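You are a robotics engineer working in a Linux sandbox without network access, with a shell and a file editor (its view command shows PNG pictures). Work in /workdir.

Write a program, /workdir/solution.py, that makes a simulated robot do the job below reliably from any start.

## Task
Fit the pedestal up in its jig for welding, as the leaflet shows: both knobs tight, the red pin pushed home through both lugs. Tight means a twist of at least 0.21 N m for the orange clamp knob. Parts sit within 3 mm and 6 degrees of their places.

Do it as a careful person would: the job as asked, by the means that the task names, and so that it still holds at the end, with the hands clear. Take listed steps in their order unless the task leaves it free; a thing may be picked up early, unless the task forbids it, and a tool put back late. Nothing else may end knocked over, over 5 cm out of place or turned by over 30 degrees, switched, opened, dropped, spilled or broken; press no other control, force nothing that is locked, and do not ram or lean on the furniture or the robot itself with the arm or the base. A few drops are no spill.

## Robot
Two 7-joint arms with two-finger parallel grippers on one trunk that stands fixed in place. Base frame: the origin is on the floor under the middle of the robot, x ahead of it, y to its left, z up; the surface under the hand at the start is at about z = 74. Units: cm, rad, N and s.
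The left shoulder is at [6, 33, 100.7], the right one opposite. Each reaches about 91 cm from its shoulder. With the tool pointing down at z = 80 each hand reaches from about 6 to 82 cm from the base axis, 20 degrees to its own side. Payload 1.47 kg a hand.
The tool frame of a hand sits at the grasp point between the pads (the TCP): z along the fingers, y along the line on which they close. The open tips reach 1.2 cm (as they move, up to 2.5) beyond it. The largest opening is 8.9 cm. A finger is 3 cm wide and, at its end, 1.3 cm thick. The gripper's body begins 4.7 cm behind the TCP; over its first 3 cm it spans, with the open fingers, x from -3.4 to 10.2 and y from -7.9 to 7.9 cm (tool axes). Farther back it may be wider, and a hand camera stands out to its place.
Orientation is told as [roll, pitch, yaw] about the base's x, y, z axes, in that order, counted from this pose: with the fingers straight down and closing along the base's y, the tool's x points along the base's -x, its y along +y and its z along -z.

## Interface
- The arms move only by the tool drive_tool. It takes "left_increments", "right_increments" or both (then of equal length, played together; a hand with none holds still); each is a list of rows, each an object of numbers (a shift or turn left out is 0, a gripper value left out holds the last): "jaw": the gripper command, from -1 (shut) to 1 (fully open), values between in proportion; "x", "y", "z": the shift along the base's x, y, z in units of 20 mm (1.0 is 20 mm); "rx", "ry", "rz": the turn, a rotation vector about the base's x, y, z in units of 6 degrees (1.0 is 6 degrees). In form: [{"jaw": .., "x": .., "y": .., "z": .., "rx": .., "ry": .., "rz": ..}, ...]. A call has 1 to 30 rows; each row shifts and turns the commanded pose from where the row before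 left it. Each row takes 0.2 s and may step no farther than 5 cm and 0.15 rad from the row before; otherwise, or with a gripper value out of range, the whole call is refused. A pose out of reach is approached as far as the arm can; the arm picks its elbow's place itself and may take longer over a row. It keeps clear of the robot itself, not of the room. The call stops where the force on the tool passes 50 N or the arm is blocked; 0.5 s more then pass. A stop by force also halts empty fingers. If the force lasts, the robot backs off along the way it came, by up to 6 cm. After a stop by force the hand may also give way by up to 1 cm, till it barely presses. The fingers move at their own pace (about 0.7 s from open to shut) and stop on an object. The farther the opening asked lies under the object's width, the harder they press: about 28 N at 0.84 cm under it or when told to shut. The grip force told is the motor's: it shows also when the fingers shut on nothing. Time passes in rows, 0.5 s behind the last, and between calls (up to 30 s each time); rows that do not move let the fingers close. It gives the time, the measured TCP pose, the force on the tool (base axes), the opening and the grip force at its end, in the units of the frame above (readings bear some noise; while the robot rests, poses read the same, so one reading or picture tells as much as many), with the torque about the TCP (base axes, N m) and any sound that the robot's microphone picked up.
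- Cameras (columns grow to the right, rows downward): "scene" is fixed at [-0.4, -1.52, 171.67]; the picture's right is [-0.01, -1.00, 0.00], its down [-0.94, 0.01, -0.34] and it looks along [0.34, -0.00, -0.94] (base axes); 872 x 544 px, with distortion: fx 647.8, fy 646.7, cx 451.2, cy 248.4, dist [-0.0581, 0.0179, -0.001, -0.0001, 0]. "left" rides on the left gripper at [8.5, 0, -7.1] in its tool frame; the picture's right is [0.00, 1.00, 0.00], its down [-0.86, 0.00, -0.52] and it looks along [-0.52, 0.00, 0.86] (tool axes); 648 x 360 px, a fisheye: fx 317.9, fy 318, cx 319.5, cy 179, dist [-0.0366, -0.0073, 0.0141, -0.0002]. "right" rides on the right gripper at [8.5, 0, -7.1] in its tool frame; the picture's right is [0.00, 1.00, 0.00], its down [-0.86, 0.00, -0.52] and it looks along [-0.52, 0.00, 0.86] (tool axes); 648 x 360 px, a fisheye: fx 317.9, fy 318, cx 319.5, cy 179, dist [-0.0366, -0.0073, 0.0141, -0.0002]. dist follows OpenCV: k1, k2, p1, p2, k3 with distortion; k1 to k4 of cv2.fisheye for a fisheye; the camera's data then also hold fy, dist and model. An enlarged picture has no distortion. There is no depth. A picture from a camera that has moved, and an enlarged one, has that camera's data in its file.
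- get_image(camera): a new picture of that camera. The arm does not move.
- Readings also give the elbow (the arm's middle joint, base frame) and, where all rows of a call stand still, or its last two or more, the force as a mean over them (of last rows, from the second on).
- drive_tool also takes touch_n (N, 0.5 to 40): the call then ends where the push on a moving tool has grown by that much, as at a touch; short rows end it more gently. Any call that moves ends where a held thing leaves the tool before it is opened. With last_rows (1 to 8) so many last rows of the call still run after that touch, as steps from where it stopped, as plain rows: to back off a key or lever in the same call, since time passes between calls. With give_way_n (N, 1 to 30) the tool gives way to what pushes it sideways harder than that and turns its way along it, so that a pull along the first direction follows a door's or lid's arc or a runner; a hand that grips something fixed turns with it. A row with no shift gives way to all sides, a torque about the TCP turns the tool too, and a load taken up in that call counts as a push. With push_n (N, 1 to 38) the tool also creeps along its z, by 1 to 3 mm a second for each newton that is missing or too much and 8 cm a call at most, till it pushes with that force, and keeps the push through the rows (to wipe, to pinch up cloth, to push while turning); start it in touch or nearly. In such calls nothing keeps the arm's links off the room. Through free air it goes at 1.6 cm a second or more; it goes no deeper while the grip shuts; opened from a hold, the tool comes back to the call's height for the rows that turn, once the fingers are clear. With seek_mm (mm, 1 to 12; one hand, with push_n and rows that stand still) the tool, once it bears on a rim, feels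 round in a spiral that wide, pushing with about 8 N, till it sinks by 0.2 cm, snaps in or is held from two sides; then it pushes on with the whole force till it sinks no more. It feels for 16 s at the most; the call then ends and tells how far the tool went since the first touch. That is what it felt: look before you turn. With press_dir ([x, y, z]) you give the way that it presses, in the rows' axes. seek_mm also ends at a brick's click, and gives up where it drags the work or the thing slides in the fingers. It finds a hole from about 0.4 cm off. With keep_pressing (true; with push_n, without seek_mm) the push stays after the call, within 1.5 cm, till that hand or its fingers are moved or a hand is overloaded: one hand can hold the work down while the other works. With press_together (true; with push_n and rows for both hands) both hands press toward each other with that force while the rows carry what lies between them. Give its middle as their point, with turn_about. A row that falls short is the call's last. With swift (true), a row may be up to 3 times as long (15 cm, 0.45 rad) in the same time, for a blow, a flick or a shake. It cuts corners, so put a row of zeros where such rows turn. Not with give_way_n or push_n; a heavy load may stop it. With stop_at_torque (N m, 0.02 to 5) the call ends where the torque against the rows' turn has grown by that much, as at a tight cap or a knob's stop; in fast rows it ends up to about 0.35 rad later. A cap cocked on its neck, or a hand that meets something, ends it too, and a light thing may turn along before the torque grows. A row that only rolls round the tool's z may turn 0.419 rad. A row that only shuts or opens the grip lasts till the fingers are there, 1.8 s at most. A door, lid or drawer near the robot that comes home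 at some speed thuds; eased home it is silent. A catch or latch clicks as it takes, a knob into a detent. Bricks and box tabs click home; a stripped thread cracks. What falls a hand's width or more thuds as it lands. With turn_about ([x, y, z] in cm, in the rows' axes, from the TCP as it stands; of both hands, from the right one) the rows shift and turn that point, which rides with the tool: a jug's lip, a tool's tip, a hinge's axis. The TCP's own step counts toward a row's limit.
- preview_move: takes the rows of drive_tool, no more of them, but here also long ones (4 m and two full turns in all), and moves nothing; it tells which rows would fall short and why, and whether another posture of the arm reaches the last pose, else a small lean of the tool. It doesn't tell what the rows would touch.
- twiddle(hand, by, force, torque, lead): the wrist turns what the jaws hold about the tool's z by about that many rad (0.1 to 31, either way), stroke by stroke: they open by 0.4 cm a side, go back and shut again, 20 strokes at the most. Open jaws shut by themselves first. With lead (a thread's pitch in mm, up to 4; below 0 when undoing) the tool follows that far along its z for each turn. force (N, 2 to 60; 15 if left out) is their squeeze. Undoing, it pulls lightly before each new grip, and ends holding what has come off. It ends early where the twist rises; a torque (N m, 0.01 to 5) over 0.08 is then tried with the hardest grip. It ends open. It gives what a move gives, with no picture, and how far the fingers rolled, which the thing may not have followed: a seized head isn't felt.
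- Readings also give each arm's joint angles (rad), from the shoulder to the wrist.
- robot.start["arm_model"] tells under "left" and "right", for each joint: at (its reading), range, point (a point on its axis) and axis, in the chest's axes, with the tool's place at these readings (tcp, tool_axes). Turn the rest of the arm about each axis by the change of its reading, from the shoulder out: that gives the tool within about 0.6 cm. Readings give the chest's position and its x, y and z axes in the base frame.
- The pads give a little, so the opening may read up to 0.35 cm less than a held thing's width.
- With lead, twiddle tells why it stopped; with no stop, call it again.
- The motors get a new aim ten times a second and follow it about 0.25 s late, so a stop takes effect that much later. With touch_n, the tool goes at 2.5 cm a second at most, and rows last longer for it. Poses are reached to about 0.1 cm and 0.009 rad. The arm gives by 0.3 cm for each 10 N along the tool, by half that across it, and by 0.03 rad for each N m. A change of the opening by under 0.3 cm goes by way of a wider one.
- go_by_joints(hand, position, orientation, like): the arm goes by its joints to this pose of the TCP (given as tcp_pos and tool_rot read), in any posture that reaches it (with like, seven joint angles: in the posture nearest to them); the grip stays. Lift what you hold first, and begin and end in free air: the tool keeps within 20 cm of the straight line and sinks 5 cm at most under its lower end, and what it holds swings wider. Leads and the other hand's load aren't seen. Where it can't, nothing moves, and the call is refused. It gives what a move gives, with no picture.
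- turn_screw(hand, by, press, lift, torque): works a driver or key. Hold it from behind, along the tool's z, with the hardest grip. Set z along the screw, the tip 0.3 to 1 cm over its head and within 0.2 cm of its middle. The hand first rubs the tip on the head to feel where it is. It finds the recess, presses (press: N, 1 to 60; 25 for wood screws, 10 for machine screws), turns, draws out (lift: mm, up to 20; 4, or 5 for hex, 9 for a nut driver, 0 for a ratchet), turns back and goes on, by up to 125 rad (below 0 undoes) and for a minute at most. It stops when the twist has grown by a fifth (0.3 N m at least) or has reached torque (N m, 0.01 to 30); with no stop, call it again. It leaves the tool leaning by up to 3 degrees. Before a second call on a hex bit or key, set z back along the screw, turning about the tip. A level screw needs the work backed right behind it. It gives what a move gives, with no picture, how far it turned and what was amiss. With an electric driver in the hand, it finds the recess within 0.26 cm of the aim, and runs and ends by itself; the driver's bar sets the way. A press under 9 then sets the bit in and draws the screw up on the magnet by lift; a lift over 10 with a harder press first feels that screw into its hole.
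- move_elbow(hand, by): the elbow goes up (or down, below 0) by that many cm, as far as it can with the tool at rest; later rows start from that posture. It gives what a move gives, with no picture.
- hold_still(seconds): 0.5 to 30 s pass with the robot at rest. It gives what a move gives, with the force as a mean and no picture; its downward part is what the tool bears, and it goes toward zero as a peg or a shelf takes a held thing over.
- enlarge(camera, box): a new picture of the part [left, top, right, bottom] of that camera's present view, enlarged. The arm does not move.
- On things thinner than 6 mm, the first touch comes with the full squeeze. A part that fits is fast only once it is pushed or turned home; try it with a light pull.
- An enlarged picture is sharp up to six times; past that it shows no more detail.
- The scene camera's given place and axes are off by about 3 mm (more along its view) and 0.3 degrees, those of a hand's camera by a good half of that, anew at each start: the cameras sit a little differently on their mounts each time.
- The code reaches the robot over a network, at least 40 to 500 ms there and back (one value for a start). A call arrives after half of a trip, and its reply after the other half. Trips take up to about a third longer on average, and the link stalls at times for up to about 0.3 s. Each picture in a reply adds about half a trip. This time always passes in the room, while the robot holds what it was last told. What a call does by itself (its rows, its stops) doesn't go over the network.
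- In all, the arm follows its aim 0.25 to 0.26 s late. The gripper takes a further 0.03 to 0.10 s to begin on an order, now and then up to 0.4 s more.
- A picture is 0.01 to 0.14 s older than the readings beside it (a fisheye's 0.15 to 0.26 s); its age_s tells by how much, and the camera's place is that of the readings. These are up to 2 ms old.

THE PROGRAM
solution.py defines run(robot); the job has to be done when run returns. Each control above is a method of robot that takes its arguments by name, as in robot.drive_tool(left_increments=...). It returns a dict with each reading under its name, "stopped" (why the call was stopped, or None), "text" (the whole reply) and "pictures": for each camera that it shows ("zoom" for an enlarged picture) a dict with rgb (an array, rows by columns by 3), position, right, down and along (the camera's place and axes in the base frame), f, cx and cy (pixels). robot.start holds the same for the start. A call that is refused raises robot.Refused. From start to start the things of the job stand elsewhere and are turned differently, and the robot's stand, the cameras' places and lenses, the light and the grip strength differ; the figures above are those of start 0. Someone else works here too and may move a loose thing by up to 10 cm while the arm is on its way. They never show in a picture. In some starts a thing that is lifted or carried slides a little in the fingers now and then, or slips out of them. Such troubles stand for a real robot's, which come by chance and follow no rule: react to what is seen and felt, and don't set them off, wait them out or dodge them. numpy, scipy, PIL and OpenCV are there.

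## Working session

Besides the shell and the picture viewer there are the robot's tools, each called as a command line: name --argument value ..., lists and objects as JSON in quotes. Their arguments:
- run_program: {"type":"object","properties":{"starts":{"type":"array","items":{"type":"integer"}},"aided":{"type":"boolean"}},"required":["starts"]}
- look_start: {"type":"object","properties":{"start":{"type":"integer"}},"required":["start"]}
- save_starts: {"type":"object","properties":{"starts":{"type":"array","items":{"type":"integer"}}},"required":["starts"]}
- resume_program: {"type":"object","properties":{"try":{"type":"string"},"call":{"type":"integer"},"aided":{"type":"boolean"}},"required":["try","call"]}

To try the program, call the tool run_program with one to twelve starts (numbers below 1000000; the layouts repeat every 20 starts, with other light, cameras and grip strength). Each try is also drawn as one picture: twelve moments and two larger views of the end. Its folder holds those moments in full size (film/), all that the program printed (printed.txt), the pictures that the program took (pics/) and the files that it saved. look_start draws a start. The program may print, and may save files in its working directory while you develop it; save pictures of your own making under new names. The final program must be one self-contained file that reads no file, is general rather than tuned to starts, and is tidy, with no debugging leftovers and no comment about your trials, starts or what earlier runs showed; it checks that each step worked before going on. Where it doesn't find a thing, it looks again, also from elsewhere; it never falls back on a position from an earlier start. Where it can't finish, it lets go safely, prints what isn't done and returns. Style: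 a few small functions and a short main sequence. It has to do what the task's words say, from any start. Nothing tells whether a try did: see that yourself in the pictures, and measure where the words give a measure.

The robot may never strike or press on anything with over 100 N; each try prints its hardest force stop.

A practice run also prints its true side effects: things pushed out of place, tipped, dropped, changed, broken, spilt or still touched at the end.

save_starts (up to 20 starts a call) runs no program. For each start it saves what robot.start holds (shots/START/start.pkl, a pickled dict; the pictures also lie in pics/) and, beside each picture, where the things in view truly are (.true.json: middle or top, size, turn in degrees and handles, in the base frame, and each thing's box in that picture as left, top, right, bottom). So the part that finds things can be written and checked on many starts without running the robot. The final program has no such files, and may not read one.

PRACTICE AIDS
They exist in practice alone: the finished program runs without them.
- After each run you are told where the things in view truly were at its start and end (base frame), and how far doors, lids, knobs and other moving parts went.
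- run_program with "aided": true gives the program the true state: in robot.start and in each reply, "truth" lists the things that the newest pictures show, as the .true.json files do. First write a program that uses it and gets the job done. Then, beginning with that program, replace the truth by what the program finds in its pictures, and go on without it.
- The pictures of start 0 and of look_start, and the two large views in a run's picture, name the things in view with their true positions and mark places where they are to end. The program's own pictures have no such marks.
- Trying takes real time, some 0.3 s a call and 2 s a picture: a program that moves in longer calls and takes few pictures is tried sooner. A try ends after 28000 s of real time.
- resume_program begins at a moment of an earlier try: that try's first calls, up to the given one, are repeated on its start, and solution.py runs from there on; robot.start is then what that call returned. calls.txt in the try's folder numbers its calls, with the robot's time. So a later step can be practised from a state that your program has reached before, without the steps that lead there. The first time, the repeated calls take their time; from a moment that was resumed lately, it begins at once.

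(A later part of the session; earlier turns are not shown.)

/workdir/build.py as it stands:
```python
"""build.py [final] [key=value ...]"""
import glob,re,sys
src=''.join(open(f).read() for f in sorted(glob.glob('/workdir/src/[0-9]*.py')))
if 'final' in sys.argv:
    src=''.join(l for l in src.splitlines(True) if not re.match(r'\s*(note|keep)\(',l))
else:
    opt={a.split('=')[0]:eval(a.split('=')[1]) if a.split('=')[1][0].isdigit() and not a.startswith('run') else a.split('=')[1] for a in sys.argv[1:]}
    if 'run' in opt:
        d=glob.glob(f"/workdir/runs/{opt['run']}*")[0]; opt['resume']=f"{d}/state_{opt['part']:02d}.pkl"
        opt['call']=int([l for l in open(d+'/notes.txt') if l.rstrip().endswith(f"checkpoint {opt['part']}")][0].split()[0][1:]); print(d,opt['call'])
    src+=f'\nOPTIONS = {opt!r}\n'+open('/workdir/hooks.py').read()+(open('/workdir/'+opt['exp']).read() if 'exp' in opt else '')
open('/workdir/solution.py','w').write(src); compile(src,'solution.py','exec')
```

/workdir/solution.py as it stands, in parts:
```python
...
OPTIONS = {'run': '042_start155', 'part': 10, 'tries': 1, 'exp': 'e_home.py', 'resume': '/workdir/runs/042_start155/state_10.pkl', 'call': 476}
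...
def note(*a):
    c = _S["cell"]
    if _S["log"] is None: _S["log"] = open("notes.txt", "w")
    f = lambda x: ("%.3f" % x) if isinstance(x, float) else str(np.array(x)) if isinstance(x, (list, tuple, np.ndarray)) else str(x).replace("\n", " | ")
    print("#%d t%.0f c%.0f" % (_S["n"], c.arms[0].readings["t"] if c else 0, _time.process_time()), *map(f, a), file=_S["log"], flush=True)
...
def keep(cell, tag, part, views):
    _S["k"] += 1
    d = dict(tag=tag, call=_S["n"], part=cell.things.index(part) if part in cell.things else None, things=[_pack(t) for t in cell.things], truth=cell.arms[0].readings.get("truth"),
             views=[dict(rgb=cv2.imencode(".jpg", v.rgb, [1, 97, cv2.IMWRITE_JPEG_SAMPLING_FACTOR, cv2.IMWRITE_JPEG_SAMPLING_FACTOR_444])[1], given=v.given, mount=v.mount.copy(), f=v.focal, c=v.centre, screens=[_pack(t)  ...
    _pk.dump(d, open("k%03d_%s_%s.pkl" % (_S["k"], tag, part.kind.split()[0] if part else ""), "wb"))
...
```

```bash
cd /workdir; grep -v " drive \| travel " runs/043_start155/notes.txt | cut -d' ' -f4- | cut -c1-200 | head -60
```

```text
checkpoint 10
placed pin [36.979 -3.742 85.233] 0.705
before plate [37.0, -3.0, 82.3] 0; lug [37.0, -5.2, 84.5] 0; lug [37.0, -0.6, 84.5] 0; pin [37.0, -3.6, 85.2] 90; plug [30.5, 44.8, 74.8] 90; plug [34.9, 45.7, 74.8] 90; plug [26.1, 47.7, 74.8] 90;
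depth 0.000 -0.008 [-0.3 -0.4  0.2] 
depth 0.100 -0.058 [-0.2 -0.7  0.3] 
depth 0.200 -0.198 [-0.4 -0.4  0.1] 
depth 0.300 -0.308 [-0.3 -2.6  0.7] 
depth 0.400 -0.308 [-0.4 -2.4  0.9] 
depth 0.500 -0.338 [-0.6 -6.8  1.9] 
pressed plate [37.0, -3.0, 82.3] 0; lug [37.0, -4.9, 84.5] 9; lug [37.0, -0.6, 84.5] 1; pin [37.0, -3.3, 85.2] 89; plug [30.5, 44.8, 74.8] 90; plug [34.9, 45.7, 74.8] 90;
eased plate [37.0, -3.0, 82.3] 0; lug [37.0, -5.2, 84.5] 0; lug [37.0, -0.6, 84.5] 0; pin [37.0, -3.6, 85.2] 90; plug [30.5, 44.8, 74.8] 90; plug [34.9, 45.7, 74.8] 90; plug [26.1, 47.7, 74.8] 90;
depth 0.000 -0.048 [-0.4 -0.4  0.1] 
depth 0.100 -0.148 [-0.3 -0.8  0.5] 
depth 0.200 -0.278 [ 0.  -1.3  0.3] 
depth 0.300 -0.318 [-0.7 -2.7  0.2] 
depth 0.400 -0.338 [-0.2 -3.9  0.1] 
depth 0.500 -0.358 [-0.6 -5.3  0.4] 
depth 0.600 -0.398 [-0.7 -7.7  1.3] 
pressed plate [37.0, -2.9, 82.3] 0; lug [37.1, -4.9, 84.5] 10; lug [37.0, -0.6, 84.5] 1; pin [37.0, -3.2, 85.2] 89; plug [30.5, 44.8, 74.8] 90; plug [34.9, 45.7, 74.8] 90;
eased plate [37.0, -3.0, 82.3] 0; lug [37.0, -5.2, 84.5] 0; lug [37.0, -0.6, 84.5] 0; pin [37.0, -3.5, 85.2] 90; plug [30.5, 44.8, 74.8] 90; plug [34.9, 45.7, 74.8] 90; plug [26.1, 47.7, 74.8] 90;
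depth 0.000 -0.038 [-0.5 -0.4  0.1] 
depth 0.100 -0.098 [-0.2 -1.   0.4] 
depth 0.200 -0.238 [-0.2 -0.4  0.2] 
depth 0.300 -0.288 [-0.4 -2.6  0.8] 
depth 0.400 -0.318 [-0.1 -3.1 -0.1] 
depth 0.500 -0.358 [-0.2 -5.6  0.2] 
depth 0.600 -0.388 [-0.6 -7.2  0.7] 
depth 0.700 -0.468 [ -0.8 -10.5   3.2] 
pressed plate [37.0, -2.9, 82.3] 0; lug [37.0, -4.8, 84.6] 11; lug [37.0, -0.6, 84.5] 1; pin [37.0, -3.1, 85.2] 89; plug [30.5, 44.8, 74.8] 90; plug [34.9, 45.7, 74.8] 90;
eased plate [37.0, -3.0, 82.3] 0; lug [37.0, -5.2, 84.5] 0; lug [37.0, -0.6, 84.5] 0; pin [37.0, -3.6, 85.1] 90; plug [30.5, 44.8, 74.8] 90; plug [34.9, 45.7, 74.8] 90; plug [26.1, 47.7, 74.8] 90;
placed pin [37.048 -3.639 85.158] 0.755
-0.144
after plate [37.0, -3.0, 82.3] 0; lug [37.0, -5.2, 84.5] 0; lug [37.0, -0.6, 84.5] 0; pin [37.0, -3.6, 85.1] 90; plug [30.5, 44.8, 74.8] 90; plug [34.9, 45.7, 74.8] 90; plug [26.1, 47.7, 74.8] 90;
inspected pin 0.677
sits pin [-0.015  0.05  -0.12 ] [0.002 0.001]
END
```

```bash
cd /workdir && python3 build.py final && wc -l solution.py && grep -c "note(\|keep(\|__import__\|OPTIONS\|open(" solution.py; awk 'length>120' solution.py | wc -l; python3 -m pyflakes solution.py 2>&1 | head; cat src/00_head.py; sed -n 1,200p src/10_shapes.py
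```

```text
1996 solution.py
0
0
python3.13: No module named pyflakes
"""Fits the pivot pedestal up in its jig. Lengths are in cm, angles in rad, poses are 4x4 matrices."""
import contextlib
import functools
import heapq
import itertools
import math
from collections import Counter, namedtuple

import cv2
import numpy as np

cv2.setNumThreads(1)

X, Y, Z = np.eye(3)
QUARTER = math.pi / 2
TABLE_Z = 74.0
CAMERA_SIZE = 4.0


class Trouble(Exception):
    """A step did not work."""


class Lost(Trouble):
    """A part is not where it was taken to be."""

    def __init__(self, part, message):
        super().__init__(message)
        self.part = part


# ---------------------------------------------------------------- poses

def rotation(vector):
    return cv2.Rodrigues(np.asarray(vector, float))[0]


def rotation_vector(matrix):
    half = np.array([matrix[2, 1] - matrix[1, 2], matrix[0, 2] - matrix[2, 0], matrix[1, 0] - matrix[0, 1]]) / 2
    sine, cosine = np.linalg.norm(half), (np.trace(matrix) - 1) / 2
    if cosine < -0.99:
        return cv2.Rodrigues(np.ascontiguousarray(matrix))[0].ravel()
    return half * math.atan2(sine, cosine) / max(sine, 1e-12)


def frame(position=(0, 0, 0), axes=np.eye(3)):
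    pose = np.eye(4)
    pose[:3, :3], pose[:3, 3] = axes, position
    return pose


def shift(x=0.0, y=0.0, z=0.0):
    return frame((x, y, z))


def turn(axis, angle):
    return frame(axes=rotation(np.asarray(axis) * angle))


def inverse(pose):
    return frame(-pose[:3, 3] @ pose[:3, :3], pose[:3, :3].T)


def transform(pose, points):
    return np.asarray(points) @ pose[:3, :3].T + pose[:3, 3]


def twist(step):
    """The pose for a shift and a rotation vector."""
    return frame(step[:3], rotation(step[3:]))


def offset(pose, other):
    """The shift and the rotation vector, in the axes of pose, that lead to other."""
    relative = inverse(pose) @ other
    return np.r_[relative[:3, 3], rotation_vector(relative[:3, :3])]


def mismatch(pose, other):
    """One figure for how far two poses are apart; 0.1 rad counts as 1 cm."""
    return np.linalg.norm(offset(pose, other) * (1, 1, 1, 10, 10, 10))


def spread(step, count):
    return [k * step for k in range(-count, count + 1)]


def unit(vector):
    return vector / np.maximum(np.linalg.norm(vector, axis=-1, keepdims=True), 1e-9)


def angle_between(a, b):
    return math.acos(np.clip(unit(a) @ unit(b), -1, 1))


def tipping(a, b):
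    """The least rotation that takes direction a to direction b."""
    return rotation(unit(np.cross(a, b) + 1e-9) * angle_between(a, b))


DOWN = turn(Y, math.pi)


def tool_pose(position, angles):
    roll, pitch, yaw = angles
    return frame(position) @ turn(Z, yaw) @ turn(Y, pitch) @ turn(X, roll) @ DOWN


def tool_angles(pose):
    m = (pose @ DOWN)[:3, :3]
    return [math.atan2(m[2, 1], m[2, 2]), math.asin(np.clip(-m[2, 0], -1, 1)), math.atan2(m[1, 0], m[0, 0])]


# ---------------------------------------------------------------- shapes

def rectangle(length, width, x=0.0, y=0.0, corner=0.0):
    signs = np.array([(1, 1), (-1, 1), (-1, -1), (1, -1)])
    centres = signs * (length / 2 - corner, width / 2 - corner) + (x, y)
    if not corner:
        return centres
    return np.vstack([arc(corner, k * QUARTER, (k + 1) * QUARTER, 5) + c for k, c in enumerate(centres)])


def arc(radius, begin, end, count):
    angles = np.linspace(begin, end, count)
    return radius * np.c_[np.cos(angles), np.sin(angles)]


def circle(diameter, x=0.0, y=0.0):
    return arc(diameter / 2, 0, 2 * math.pi, 25)[:-1] + (x, y)


def mirrored(half):
    """A closed outline from its right half, given from the bottom to the top."""
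    half = np.asarray(half, float)
    return np.vstack([half, half[::-1] * (-1, 1)])


def crossing(box, points, rays):
    """Which rays cross the box, and at what share of their length they enter and leave it."""
    a, b = (box.low - points) / rays, (box.high - points) / rays
    enter, leave = np.maximum(np.minimum(a, b).max(1), 0), np.minimum(np.maximum(a, b).min(1), 1)
    return enter < leave, enter, leave


class Prism:
    """An outline with holes, drawn out along z. Knows its edges and the distance to any point."""

    def __init__(self, outline, low, high, holes=(), rims=(True, True), spacing=0.25):
        self.loops = [np.asarray(outline, float)] + [np.asarray(hole, float)[::-1] for hole in holes]
        self.low = np.r_[self.loops[0].min(0), low]
        self.high = np.r_[self.loops[0].max(0), high]
        self.rims, self.spacing = rims, spacing
        self.field = None if len(outline) == 4 and not holes else self.distance_field()

    def distance_field(self, scale=40):
        size = np.ceil((self.high - self.low)[:2] * scale).astype(int) + 3
        mask = np.zeros(size[::-1], np.uint8)
        cv2.fillPoly(mask, [np.round((loop - self.low[:2]) * scale + 1).astype(np.int32) for loop in self.loops], 1)
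        outside, inside = (cv2.distanceTransform(m, cv2.DIST_L2, 3) for m in (1 - mask, mask))
        return (outside - inside + mask) / scale, scale

    def distance(self, points):
        beyond = np.maximum(self.low - points, points - self.high)
        if self.field is not None:
            field, scale = self.field
            nearest = np.clip(points[..., :2], self.low[:2], self.high[:2])
            cell = np.round((nearest - self.low[:2]) * scale + 1).astype(int)
            flat = field[cell[..., 1], cell[..., 0]] + np.linalg.norm(points[..., :2] - nearest, axis=-1)
            beyond = np.stack([flat, beyond[..., 2]], -1)
        return np.linalg.norm(np.maximum(beyond, 0), axis=-1) + np.minimum(beyond.max(-1), 0)

    def hides(self, points, rays):
        hidden, enter, leave = crossing(self, points, rays)
        if hidden.any():
            along = enter[hidden, None] + (leave - enter)[hidden, None] * np.linspace(0.06, 0.94, 9)
            inside = self.distance(points[hidden, None] + rays[hidden, None] * along[..., None]) < -0.02
            hidden[hidden] = inside.any(1)
        return hidden

    def edges(self):
        """Rows of: point, direction, the normals of the two faces that meet there, whether it is a crease."""
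        rows = []
        for loop in self.loops:
            sides = np.c_[np.roll(loop, -1, 0) - loop, np.zeros(len(loop))]
            lengths = np.linalg.norm(sides, axis=1)
            normals, starts = np.cross(unit(sides), Z), np.cumsum(lengths) - lengths
            for s in np.arange(self.spacing / 2, lengths.sum(), self.spacing):
                k = np.searchsorted(starts, s) - 1
                point = loop[k] + sides[k, :2] * (s - starts[k]) / lengths[k]
                for used, z, face in zip(self.rims, (self.low[2], self.high[2]), (-Z, Z)):
                    if used:
                        rows.append(np.r_[point, z, unit(sides[k]), face, normals[k], 1])
            for k, point in enumerate(loop if self.rims[0] else ()):
                for z in np.arange(self.low[2] + self.spacing, self.high[2] - self.spacing / 2, self.spacing):
                    rows.append(np.r_[point, z, Z, normals[k - 1], normals[k], 0])
        return np.reshape(rows, (-1, 13))


def block(low, high):
    (x0, y0, z0), (x1, y1, z1) = low, high
    return Prism(rectangle(x1 - x0, y1 - y0, (x0 + x1) / 2, (y0 + y1) / 2), z0, z1, rims=(False, False))


def surface(prism, spacing):
    axes = [np.linspace(a, b, math.ceil((b - a) / spacing) + 1) for a, b in zip(prism.low, prism.high)]
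    points = np.array(list(itertools.product(*axes)))
    return points[np.abs(prism.distance(points)) < 0.01]


class Shape:
    def __init__(self, *prisms):
        self.prisms = prisms
        self.edges = np.vstack([prism.edges() for prism in prisms])
        self.low = np.min([prism.low for prism in prisms], 0)
        self.high = np.max([prism.high for prism in prisms], 0)
        self.middle = (self.low + self.high) / 2
        self.radius = np.linalg.norm(self.high - self.low) / 2

    @functools.lru_cache(None)
    def core(self, share, count=4, index=0):
        """Points inside one of the prisms: its surface, shrunk to this share."""
        points = surface(self.prisms[index], self.radius / count)
        points = points.mean(0) + share * (points - points.mean(0))
        return points[self.prisms[index].distance(points) < 0]

    def facing(self, eye):
        """The edges that are turned toward eye."""
        rays = eye - self.edges[:, :3]
        first, second = ((rays * self.edges[:, k:k + 3]).sum(1) > 0 for k in (6, 9))
        return self.edges[np.where(self.edges[:, 12] > 0, first | second, first != second)]


def sheet(outline, thickness, holes=()):
    return Shape(Prism(outline, -thickness / 2, thickness / 2, holes, spacing=0.2))


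def slab(length, width, top, x=0.0, y=0.0, bottom=0.0):
    return Prism(rectangle(length, width, x, y), bottom, top, rims=TOP_RIM)


def bolt(x, y, level):
    return Prism(circle(0.84, x, y), level, level + 0.18, rims=TOP_RIM)


BOTH = (-1, 1)
TOP_RIM = (False, True)
STUD_X, WEB_Y, RIB_X, LUG_X = 8.0, 1.4, 3.42, 2.3
PLATE, WEB_HEIGHT, TAB, EYE_HEIGHT, STUD_HEIGHT = 0.6, 5.0, 0.55, 2.55, 2.3
PIN_LENGTH, PIN_HEAD = 6.35, 2.3
PAD_Z, BASE_Z, PITCH_MM = 2.36, 0.4, 1.5
LEAFLET_TOP = np.array([14.8, 26.5])
STANDING = turn(X, QUARTER)
ACROSS = turn(Z, QUARTER) @ STANDING

# Sheets lie in their xy plane, with y up once they stand. The knob's and the pin's z points to the head.
SHAPES = {
    "foot plate": sheet(rectangle(19.13, 5.74, corner=0.45), PLATE,
                        [rectangle(4.05, 0.63, y=s * WEB_Y) for s in BOTH] + [circle(1.12, s * STUD_X) for s in BOTH]),
    "top plate": sheet(rectangle(9.93, 5.74, corner=0.25), PLATE,
                       [rectangle(2.55, 0.63, y=s * WEB_Y) for s in BOTH]
                       + [rectangle(0.73, 2.12, x=s * LUG_X) for s in BOTH]),
    "web": sheet(mirrored([(1.81, -TAB), (1.96, -0.4), (1.96, 0), (4.8, 0), (4.8, 5), (3.9, 5), (3.75, 4.85),
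                           (3.75, 2.45), (3.09, 2.45), (3.09, 4.85), (2.94, 5), (1.2, 5), (1.2, 5.4),
                           (1.05, 5.55)]), 0.5),
    "rib": sheet(mirrored([(0.92, 0), (1.07, 0.15), (1.07, 2.55), (1.73, 2.55), (1.73, 0.15), (1.88, 0),
                           (2.9, 0), (2.9, 5)]), 0.5),
    "lug": sheet(mirrored(np.vstack([[(0.85, -TAB), (1, -0.4), (1, 0), (2.16, 0), (2.16, 0.7)],
                                     arc(1.66, 0.25, 1.44, 6) + (0, EYE_HEIGHT)])), 0.6, [circle(1.8, y=EYE_HEIGHT)]),
    "knob": Shape(Prism(circle(3.16), 1.6, 3.2, spacing=0.15), Prism(circle(2.0), 0, 1.6, spacing=0.15)),
    "pin": Shape(Prism(circle(2.36), 0, PIN_HEAD, spacing=0.15),
                 Prism(circle(1.58), 0.2 - PIN_LENGTH, 0, spacing=0.15)),
    "jig": Shape(slab(22.87, 10.86, -1.03, bottom=-PAD_Z),
                 *[Prism(rectangle(4.37, 4.8, s * STUD_X), -1.03, 0, rims=TOP_RIM, spacing=0.15) for s in BOTH],
                 *[Prism(circle(0.82, s * STUD_X), 0, STUD_HEIGHT - 0.04, rims=TOP_RIM, spacing=0.15) for s in BOTH],
                 *[bolt(s * 10.4, t * 4.4, -1.03) for s in BOTH for t in BOTH]),
    "tray": Shape(slab(17, 15, BASE_Z), *[slab(0.8, 14.4, 1.4, s * 3.9) for s in BOTH],
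                  *[bolt(s * 7.7, 0, BASE_Z) for s in BOTH]),
    "rack": Shape(slab(46.5, 7.2, BASE_Z), *[bolt(s * 22.45, s * 2.75, BASE_Z) for s in BOTH],
                  *[slab(9.2, 0.5, 1.7, x, s * 0.58) for x in (4.65, 16.65) for s in BOTH],
                  *[slab(0.5, length, 1.7, x + s * 0.6) for s in BOTH
                    for x, length in ((-4.85, 5.8), (-9.85, 5.8), (-15.35, 4.4), (-20.35, 4.4))]),
    "pin rest": Shape(slab(7.5, 3.9, BASE_Z), *[slab(0.8, 2.6, 2.4, x) for x in (-2.2, 2.0)]),
    "leaflet": Shape(Prism([(0, 0), (19.3, 0), LEAFLET_TOP], -21, 21, spacing=0.5)),
}
UPRIGHT, LYING = [np.eye(4)], [turn(Y, QUARTER)]
ROUND = [turn(Z, k * math.pi / 12) for k in range(24)]
FLIPS = [np.eye(4), turn(Y, math.pi), turn(Z, math.pi), turn(X, math.pi)]
SYMMETRIES = {"foot plate": FLIPS, "top plate": FLIPS, "web": FLIPS[:2], "rib": FLIPS[:2], "lug": FLIPS[:2],
              "knob": ROUND, "pin": ROUND}


class Thing:
    """A shape at a pose.

    place is its pose in the jig's frame by design, once it has been fitted; missed, whether the last grasp failed.
    """

    def __init__(self, kind, pose, shape=None):
        self.kind, self.pose, self.shape = kind, pose, shape or SHAPES[kind]
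        self.place, self.missed = None, False

    def middle(self):
        return transform(self.pose, self.shape.middle)

    def touches(self, points, room=0.0):
        """Whether any of the points is nearer than its room."""
        local = self.pose[:3, :3].T @ points.T - (self.pose[:3, 3] @ self.pose[:3, :3])[:, None]
        near = np.maximum(self.shape.low[:, None] - local, local - self.shape.high[:, None]).max(0) < room
        if not near.any():
            return False
        local, room = local.T[near], np.broadcast_to(room, len(points))[near]
        return any((prism.distance(local) < room).any() for prism in self.shape.prisms)
```

```bash
cd /workdir && grep -v -E '^\s*(note|keep)\(' src/65_pick.py
```

```text
# ---------------------------------------------------------------- picking a part up

SEEN, APART, BETWEEN_ARMS = 0.45, 12.0, -6.0
# Steps along x and y and in turn by which a part is slid, and their lengths.
SLIDING_STEPS = [((x, y, 0), math.hypot(x, y)) for x in (-1, 0, 1) for y in (-1, 0, 1)] + [((0, 0, s), 3) for s in BOTH]


def heading_of(pose):
    return tool_angles(pose)[2]


def view_radius(part):
    return part.shape.radius + 1.5


def levelled(part):
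    """The part's pose, tipped about its middle till the nearest of its axes is vertical."""
    upward, middle = part.pose[2, :3], frame(part.middle())
    axis = part.pose[:3, :3] @ (upward * (np.abs(upward) == np.abs(upward).max()))
    return middle @ frame(axes=tipping(axis, Z)) @ inverse(middle) @ part.pose


def fit_at_rest(cell, part, views, reach):
    """Fits a loose part. One that lies about level is set level on what is under it. Returns its support."""
    seen = fit(part, views, reach, screens=cell.things)
    points = transform(levelled(part), part.shape.edges[:, :3])
    sunk = next((rise for rise in np.arange(0.5, -0.6, -0.02) if not cell.is_clear(points + rise * Z, -0.12, part)), 1)
    if np.abs(points - part.points())[:, 2].max() > 0.17 or sunk >= 0.5:
        part.pose = shift(z=max(TABLE_Z - part.points()[:, 2].min(), 0)) @ part.pose
        return seen
    part.pose = shift(z=sunk + 0.13) @ levelled(part)
    return fit(part, views, 0.15, sliding(part.pose), cell.things)


def locate(cell, arm, part, heading):
    """Measures a loose part from two sides, or from four if these leave a doubt. Returns the pictures."""
    arm.set_opening(OPEN)
    views = []
    for changes in ((-1.1, 1.1), (2.6, 0)):
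        views += [go_and_look(cell, arm, part.middle(), view_radius(part), heading + change, 0.6) for change in changes]
        seen = fit_at_rest(cell, part, views, 0.6)
        if seen > SEEN + 0.1 * (len(views) == 2):
            return views
    raise Lost(part, f"the {part.kind} is not where it was")


def find_again(cell, part):
    """Searches for a lost part, starting from where it would land if it fell straight down."""
    if part in cell.things:
        cell.things.remove(part)
        while cell.is_clear(part.points()[::3] - 0.5 * Z, 0.05):
            part.pose = shift(z=-0.5) @ part.pose
        cell.lost[part.kind] = part.middle()
        search(cell, part.kind)


def plain_grips(kind, pose):
    """The best few grips for a part that lies so on a bare table."""
    steep = (grip for grip in all_round(kind, grips(kind) + lifting_grips(kind)) if (pose @ grip.pose)[2, 2] < -0.9)
    clear = (grip for grip in steep if lowest_point(pose @ grip.pose, grip.width) > TABLE_Z + 0.05)
    return list(itertools.islice(clear, 8))


def has_room(cell, part, pose, choices):
    """Whether a hand could take the part at this pose with one of these grips, and with room to spare."""
    return any(all(cell.hand_is_clear(pose @ grip.pose, grip.width + wider, part) for wider in (0, GAP, 2 * GAP))
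               and any(cell.posture(arm, pose @ grip.pose) is not None for arm in cell.arms) for grip in choices)


def is_blocked(cell, part, pose, outline):
    """Whether a part that is slid to this pose runs into something with these points of its outline."""
    points = transform(pose, outline)
    points[:, 2] = np.maximum(points[:, 2] + 0.1, TABLE_Z + 0.2)
    return pose[0, 3] < cell.corner[0] + 3 or not cell.is_clear(points, -0.1, part)


def slides(cell, part):
    """Paths on which the part can be slid and turned to where a hand has room for it, the easiest first.

    A path is a list of level motions. A part that lies on others is taken to sink flat once it is off them.
    """
    middle, flat, outline = frame(part.middle()), levelled(part), part.shape.edges[::3, :3]
    flat = shift(z=TABLE_Z - transform(flat, outline)[:, 2].min()) @ flat
    outline = np.array([point for point in outline if not is_blocked(cell, part, part.pose, [point])] or outline)
    choices = plain_grips(part.kind, flat)
    wider = outline + 0.4 * unit((outline - part.shape.middle) * (1, 1, 0))
    queue, paths = [(0, (0, 0, 0), False, ())], {(): []}
    while queue and len(paths) < 6000:
        cost, state, sunk, before = heapq.heappop(queue)
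        if state in paths:
            continue
        motion = middle @ shift(state[0] / 2, state[1] / 2) @ turn(Z, state[2] / 6) @ inverse(middle)
        paths[state], sunk = paths[before] + [motion], sunk or not is_blocked(cell, part, motion @ flat, outline)
        pose = motion @ (flat if sunk else part.pose)
        if not is_blocked(cell, part, pose, outline):
            if len(paths[state]) > 2 and has_room(cell, part, pose, choices):
                yield paths[state]
            toll = 1 + 2 * is_blocked(cell, part, pose, wider)
            for step, length in SLIDING_STEPS:
                heapq.heappush(queue, (cost + toll * length, tuple(np.add(state, step)), sunk, state))


def nudges(cell, part):
    """Short paths on which the part may ride up over what it leans on, the uphill one first."""
    uphill = unit(1e-6 * X - part.pose[:3, 2] * part.pose[2, 2] * (1, 1, 0))
    for way in (uphill, -uphill, np.cross(uphill, Z), np.cross(Z, uphill)):
        if not is_blocked(cell, part, frame(1.5 * way + 0.6 * Z) @ part.pose, part.shape.edges[::3, :3]):
            yield [frame(length * way) for length in (0, 0.5, 1, 1.5)]


def pressings(cell, arm, part):
    """Free poses of the tool with its shut fingertips on the middle of the part, the upright ones first."""
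    points = transform(part.pose, part.shape.core(0.9, 8))
    aside = np.linalg.norm((points - part.middle())[:, :2], axis=1)
    top = np.r_[part.middle()[:2], points[aside < aside.min() + 1.2, 2].max()]
    tools = [tool_pose(top, (roll, pitch, heading)) @ shift(z=-tip_reach(0)) for heading in spread(QUARTER / 2, 4)
             for roll, pitch in ((0, 0), (0.5, 0), (-0.5, 0), (0, 0.5), (0, -0.5))]
    return sorted((tool for tool in tools if can_press(cell, arm, part, tool)),
                  key=lambda tool: mismatch(tool, arm.pose) + 400 * tool[2, 2])


def can_press(cell, arm, part, tool):
    leaning = tool[2, 2] > -0.95
    return cell.hand_is_clear(shift(z=0.6 * leaning) @ tool, 0, part) and cell.posture(arm, tool) is not None


def drag_free(cell, part):
    """Presses the shut fingertips on a part that is hemmed in and drags it out."""
    tools = [(arm, tool) for arm in sorted(cell.arms, key=lambda arm: np.linalg.norm(arm.pose[:3, 3] - part.middle()))
             for tool in pressings(cell, arm, part)]
    for path in itertools.chain(itertools.islice(slides(cell, part), 0, 400, 4), nudges(cell, part)) if tools else ():
        for arm, tool in tools:
            if (all(can_press(cell, arm, part, motion @ tool) for motion in path[::-2])
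                    and try_travel(cell, arm, shift(z=APPROACH) @ tool)):
                return drag(arm, part, tool, path)
    raise Trouble(f"there is no room to grasp the {part.kind}")


def drag(arm, part, tool, path):
    arm.set_opening(0)
    arm.move(shift(z=-1) @ tool, 0.5, touch_n=3)
    poses = [pose for a, b in zip(path, path[1:]) for pose in line(a @ arm.aim, b @ arm.aim, 0.6)]
    arm.drive([arm.aim] * 4 + poses, push_n=22 if part.kind == "foot plate" else 10, press_dir=[0, 0, -1])
    arm.aim = arm.pose
    arm.move(shift(z=APPROACH) @ arm.aim, 1.0)
    arm.set_opening(OPEN)
    part.pose = path[-1] @ part.pose


def take(part, grasp):
    """Comes in from over the grasp and shuts the fingers on the part."""
    arm, grip, tool = grasp
    arm.set_opening(grip.width + GAP)
    arm.move(tool @ shift(z=0.1), 0.5, touch_n=8)
    part.missed = True
    if offset(tool, arm.pose)[2] < -0.25:
        raise Trouble(f"the fingers met something beside the {part.kind}")
    arm.set_opening(max(grip.width - 1.0, 0))
    if abs(arm.width - grip.width) > 0.35:
        raise Trouble(f"the fingers missed the {part.kind}")
    part.missed = False
    arm.load, arm.grip = part, grip._replace(pose=grip.pose @ twist(offset(tool, arm.pose) * (1, 0, 1, 0, 1, 0)))
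    arm.origin = part.alike(tool @ inverse(grip.pose))


def release(arm, back=APPROACH):
    arm.load = None
    arm.set_opening(min(arm.width + GAP, OPEN))
    arm.move(arm.aim @ shift(z=-back), 1.0, touch_n=15)
    arm.set_opening(OPEN)


def open_ground(cell, part, y=BETWEEN_ARMS):
    """Places on the table to either side of this y, those with most room round them first."""
    others = [thing for thing in cell.things if thing is not part]
    places = itertools.product(cell.corner[0] + np.arange(6, 30, 3), y + np.arange(-21, 19, 3), [TABLE_Z])
    return sorted(np.array(list(places)), key=lambda place: abs(place[1]) / 20 + sum(
        any(thing.touches(place[None], room) for thing in others) for room in range(1, 8)))


def setting_down(arm, pose):
    """The tool pose that has the load at this pose, or as little above it as the fingers need to clear the table."""
    tool = pose @ arm.grip.pose
    return shift(z=max(TABLE_Z + 0.1 - lowest_point(tool, arm.grip.width), 0)) @ tool


def room_for(cell, arm, y, arms):
    """Poses on open ground round this y in which the held part can be set down, in reach of all these arms.

    A part that cannot be laid down with its grip is stood at a slant, from which it sinks flat.
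    """
    part, grip = arm.load, arm.grip.pose
    attitude = next((attitude for attitude in ATTITUDES.get(part.kind, UPRIGHT) if (attitude @ grip)[2, 2] < -0.85),
                    DOWN @ turn(X, 0.45) @ inverse(grip))
    for place, heading in itertools.product(open_ground(cell, part, y), ROUND[::6]):
        points = transform(heading @ attitude, part.shape.edges[:, :3])
        way = place - np.r_[points[:, :2].mean(0), points[:, 2].min()]
        pose, points = frame(way) @ heading @ attitude, points + way
        tool = setting_down(arm, pose)
        if (points[:, 0].min() > cell.corner[0] + 1.5 and mismatch(part.alike(pose), pose) > 2
                and cell.is_clear(points + 1.1 * Z, 1.0, part)
                and grip_is_clear(cell, part, shift(z=0.3) @ tool, arm.grip.width)
                and all(cell.posture(each, tool) is not None for each in arms)):
            yield pose


def put_back(cell, arm):
    """Sets the held part down where it was taken from, or else on open ground, or else right under the hand."""
    part, origin = arm.load, [] if arm.origin is None else [arm.origin]
    shared, own = room_for(cell, arm, BETWEEN_ARMS, cell.arms), room_for(cell, arm, 20 * arm.side, [arm])
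    for pose in itertools.chain(origin, itertools.islice(shared, 20), itertools.islice(own, 20)):
        if try_travel(cell, arm, shift(z=2.5) @ setting_down(arm, pose)):
            arm.move(shift(z=-0.2) @ setting_down(arm, pose), 0.25, touch_n=6)
            part.pose = pose
            return release(arm)
    arm.move(shift(z=TABLE_Z - part.points()[:, 2].min()) @ arm.aim, 0.5, touch_n=4)
    release(arm)


def measure_load(cell, arm, views):
    """Finds how the part sits in the fingers, where it may have slid."""
    part, axes, before = arm.load, np.abs(arm.grip.pose[:3, :3]), arm.load.pose
    freedom = np.r_[axes @ (1.6, 0.05, 1.6), axes @ (0.05 + 0.02 * arm.grip.width, 0.8, 0.02)]
    seen = fit(part, views, 0.8, freedom, cell.things)
    if seen < SEEN - 0.1:
        part.pose = before
    arm.grip = arm.grip._replace(pose=inverse(part.pose) @ arm.pose)


def offers(cell, giver, grip):
    """Poses over open ground, with their costs, that offer the giver's load to be taken with this grip."""
    places, centred = open_ground(cell, giver.load), frame(-giver.load.shape.middle)
    facing = frame(axes=tipping((giver.grip.pose - grip.pose)[:3, 2], -giver.side * Y)) @ centred
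    for (rank, place), height, yaw, roll in itertools.product(enumerate(places[:15:2] + places[15::12]),
                                                              (7, 11, 16), spread(0.5, 1), ROUND[::2]):
        pose = frame(place + height * Z) @ turn(Z, yaw) @ STANDING @ roll @ inverse(STANDING) @ facing
        steepness = -max((pose @ each.pose)[2, 2] for each in (giver.grip, grip))
        if steepness > -0.1:
            yield grip.cost + 0.1 * rank + 0.1 * height + abs(yaw) - 3 * steepness, pose


def meetings(cell, giver, taker, seat):
    """Poses in which both hands have room to pass the giver's load, each with the taker's grip."""
    part = giver.load
    suited = (grip for grip in takeovers(part.kind, giver.grip) if seating(cell, taker, part, grip, seat) is not None)
    options = [(cost, pose, grip) for grip in suited for cost, pose in offers(cell, giver, grip)]
    for _, pose, grip in sorted(options, key=lambda option: option[0]):
        tools = [(arm, pose @ each.pose @ shift(z=-back), each.width + GAP)
                 for arm, each in ((giver, giver.grip), (taker, grip)) for back in (0, APART)]
        if all(cell.hand_is_clear(tool, width, part, 1.0) and cell.posture(arm, tool) is not None
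               for arm, tool, width in tools):
            swivels = [cell.posture(arm, tool)[2] for arm, tool, _ in tools]
            if swivels[::2] == swivels[1::2]:
                yield pose, grip


def hand_over(cell, giver, taker, seat):
    """Passes the giver's load to the taker, in a grip that suits its seat. False if the hands cannot meet."""
    part = giver.load
    for pose, grip in itertools.islice(meetings(cell, giver, taker, seat), 12):
        if (try_travel(cell, giver, pose @ giver.grip.pose)
                and try_travel(cell, taker, pose @ grip.pose @ shift(z=-APART))):
            break
    else:
        return False
    measure_load(cell, giver, [cell.look(arm, part.middle(), view_radius(part)) for arm in cell.arms])
    taker.set_opening(grip.width + GAP)
    try:
        taker.move(part.pose @ grip.pose @ shift(z=-APPROACH), 1.0)
        take(part, Grasp(taker, grip, part.pose @ grip.pose))
    finally:
        release(giver if taker.load else taker, APART)
    taker.origin = None
    return True


def examine(cell, part, seat):
    """Measures a loose part with the arm that is likely to take it. Returns that arm and the pictures."""
    grasp = next(itertools.chain(grasps(cell, part, seat, cell.arms), lifts(cell, part, cell.arms)), None)
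    arm = grasp.arm if grasp else cell.arms[int(part.middle()[1] > 0)]
    return arm, locate(cell, arm, part, heading_of(grasp.tool if grasp else arm.pose))


def seize(cell, part, views, choices):
    """Takes the part with the best of the choices, after a last look from over it. Gives the arm, or None."""
    grasp = go_over(cell, choices, cell.arms)
    if grasp:
        views = views + [cell.look(grasp.arm, part.middle(), view_radius(part))]
        fit_at_rest(cell, part, views, 0.15)
        if support(part, views[-1:], cell.things) < SEEN - 0.1:
            raise Lost(part, f"the {part.kind} is not where it was")
        grasp = go_over(cell, choices, [grasp.arm])
    if grasp:
        take(part, grasp)
    return grasp and grasp.arm


def pick_up(cell, part, seat, views):
    """Gets the part into a grip that suits its seat. Returns the arm that holds it.

    A part that has fallen over goes from one hand to the other. One that is hemmed in, or a lying sheet that the
    fingers missed, is first dragged into the open.
    """
    for _ in range(4):
        if part.missed and SYMMETRIES[part.kind] is not ROUND and abs(part.pose[2, 2]) > 0.85:
            part.missed = False
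            drag_free(cell, part)
        elif holder := seize(cell, part, views, functools.partial(grasps, cell, part, seat)):
            return holder
        elif holder := seize(cell, part, views, functools.partial(lifts, cell, part)):
            holder.origin = None
            if hand_over(cell, holder, cell.other(holder), seat):
                return cell.other(holder)
            put_back(cell, holder)
        else:
            drag_free(cell, part)
        _, views = examine(cell, part, seat)
    raise Trouble(f"there is no way to grasp the {part.kind}")
```

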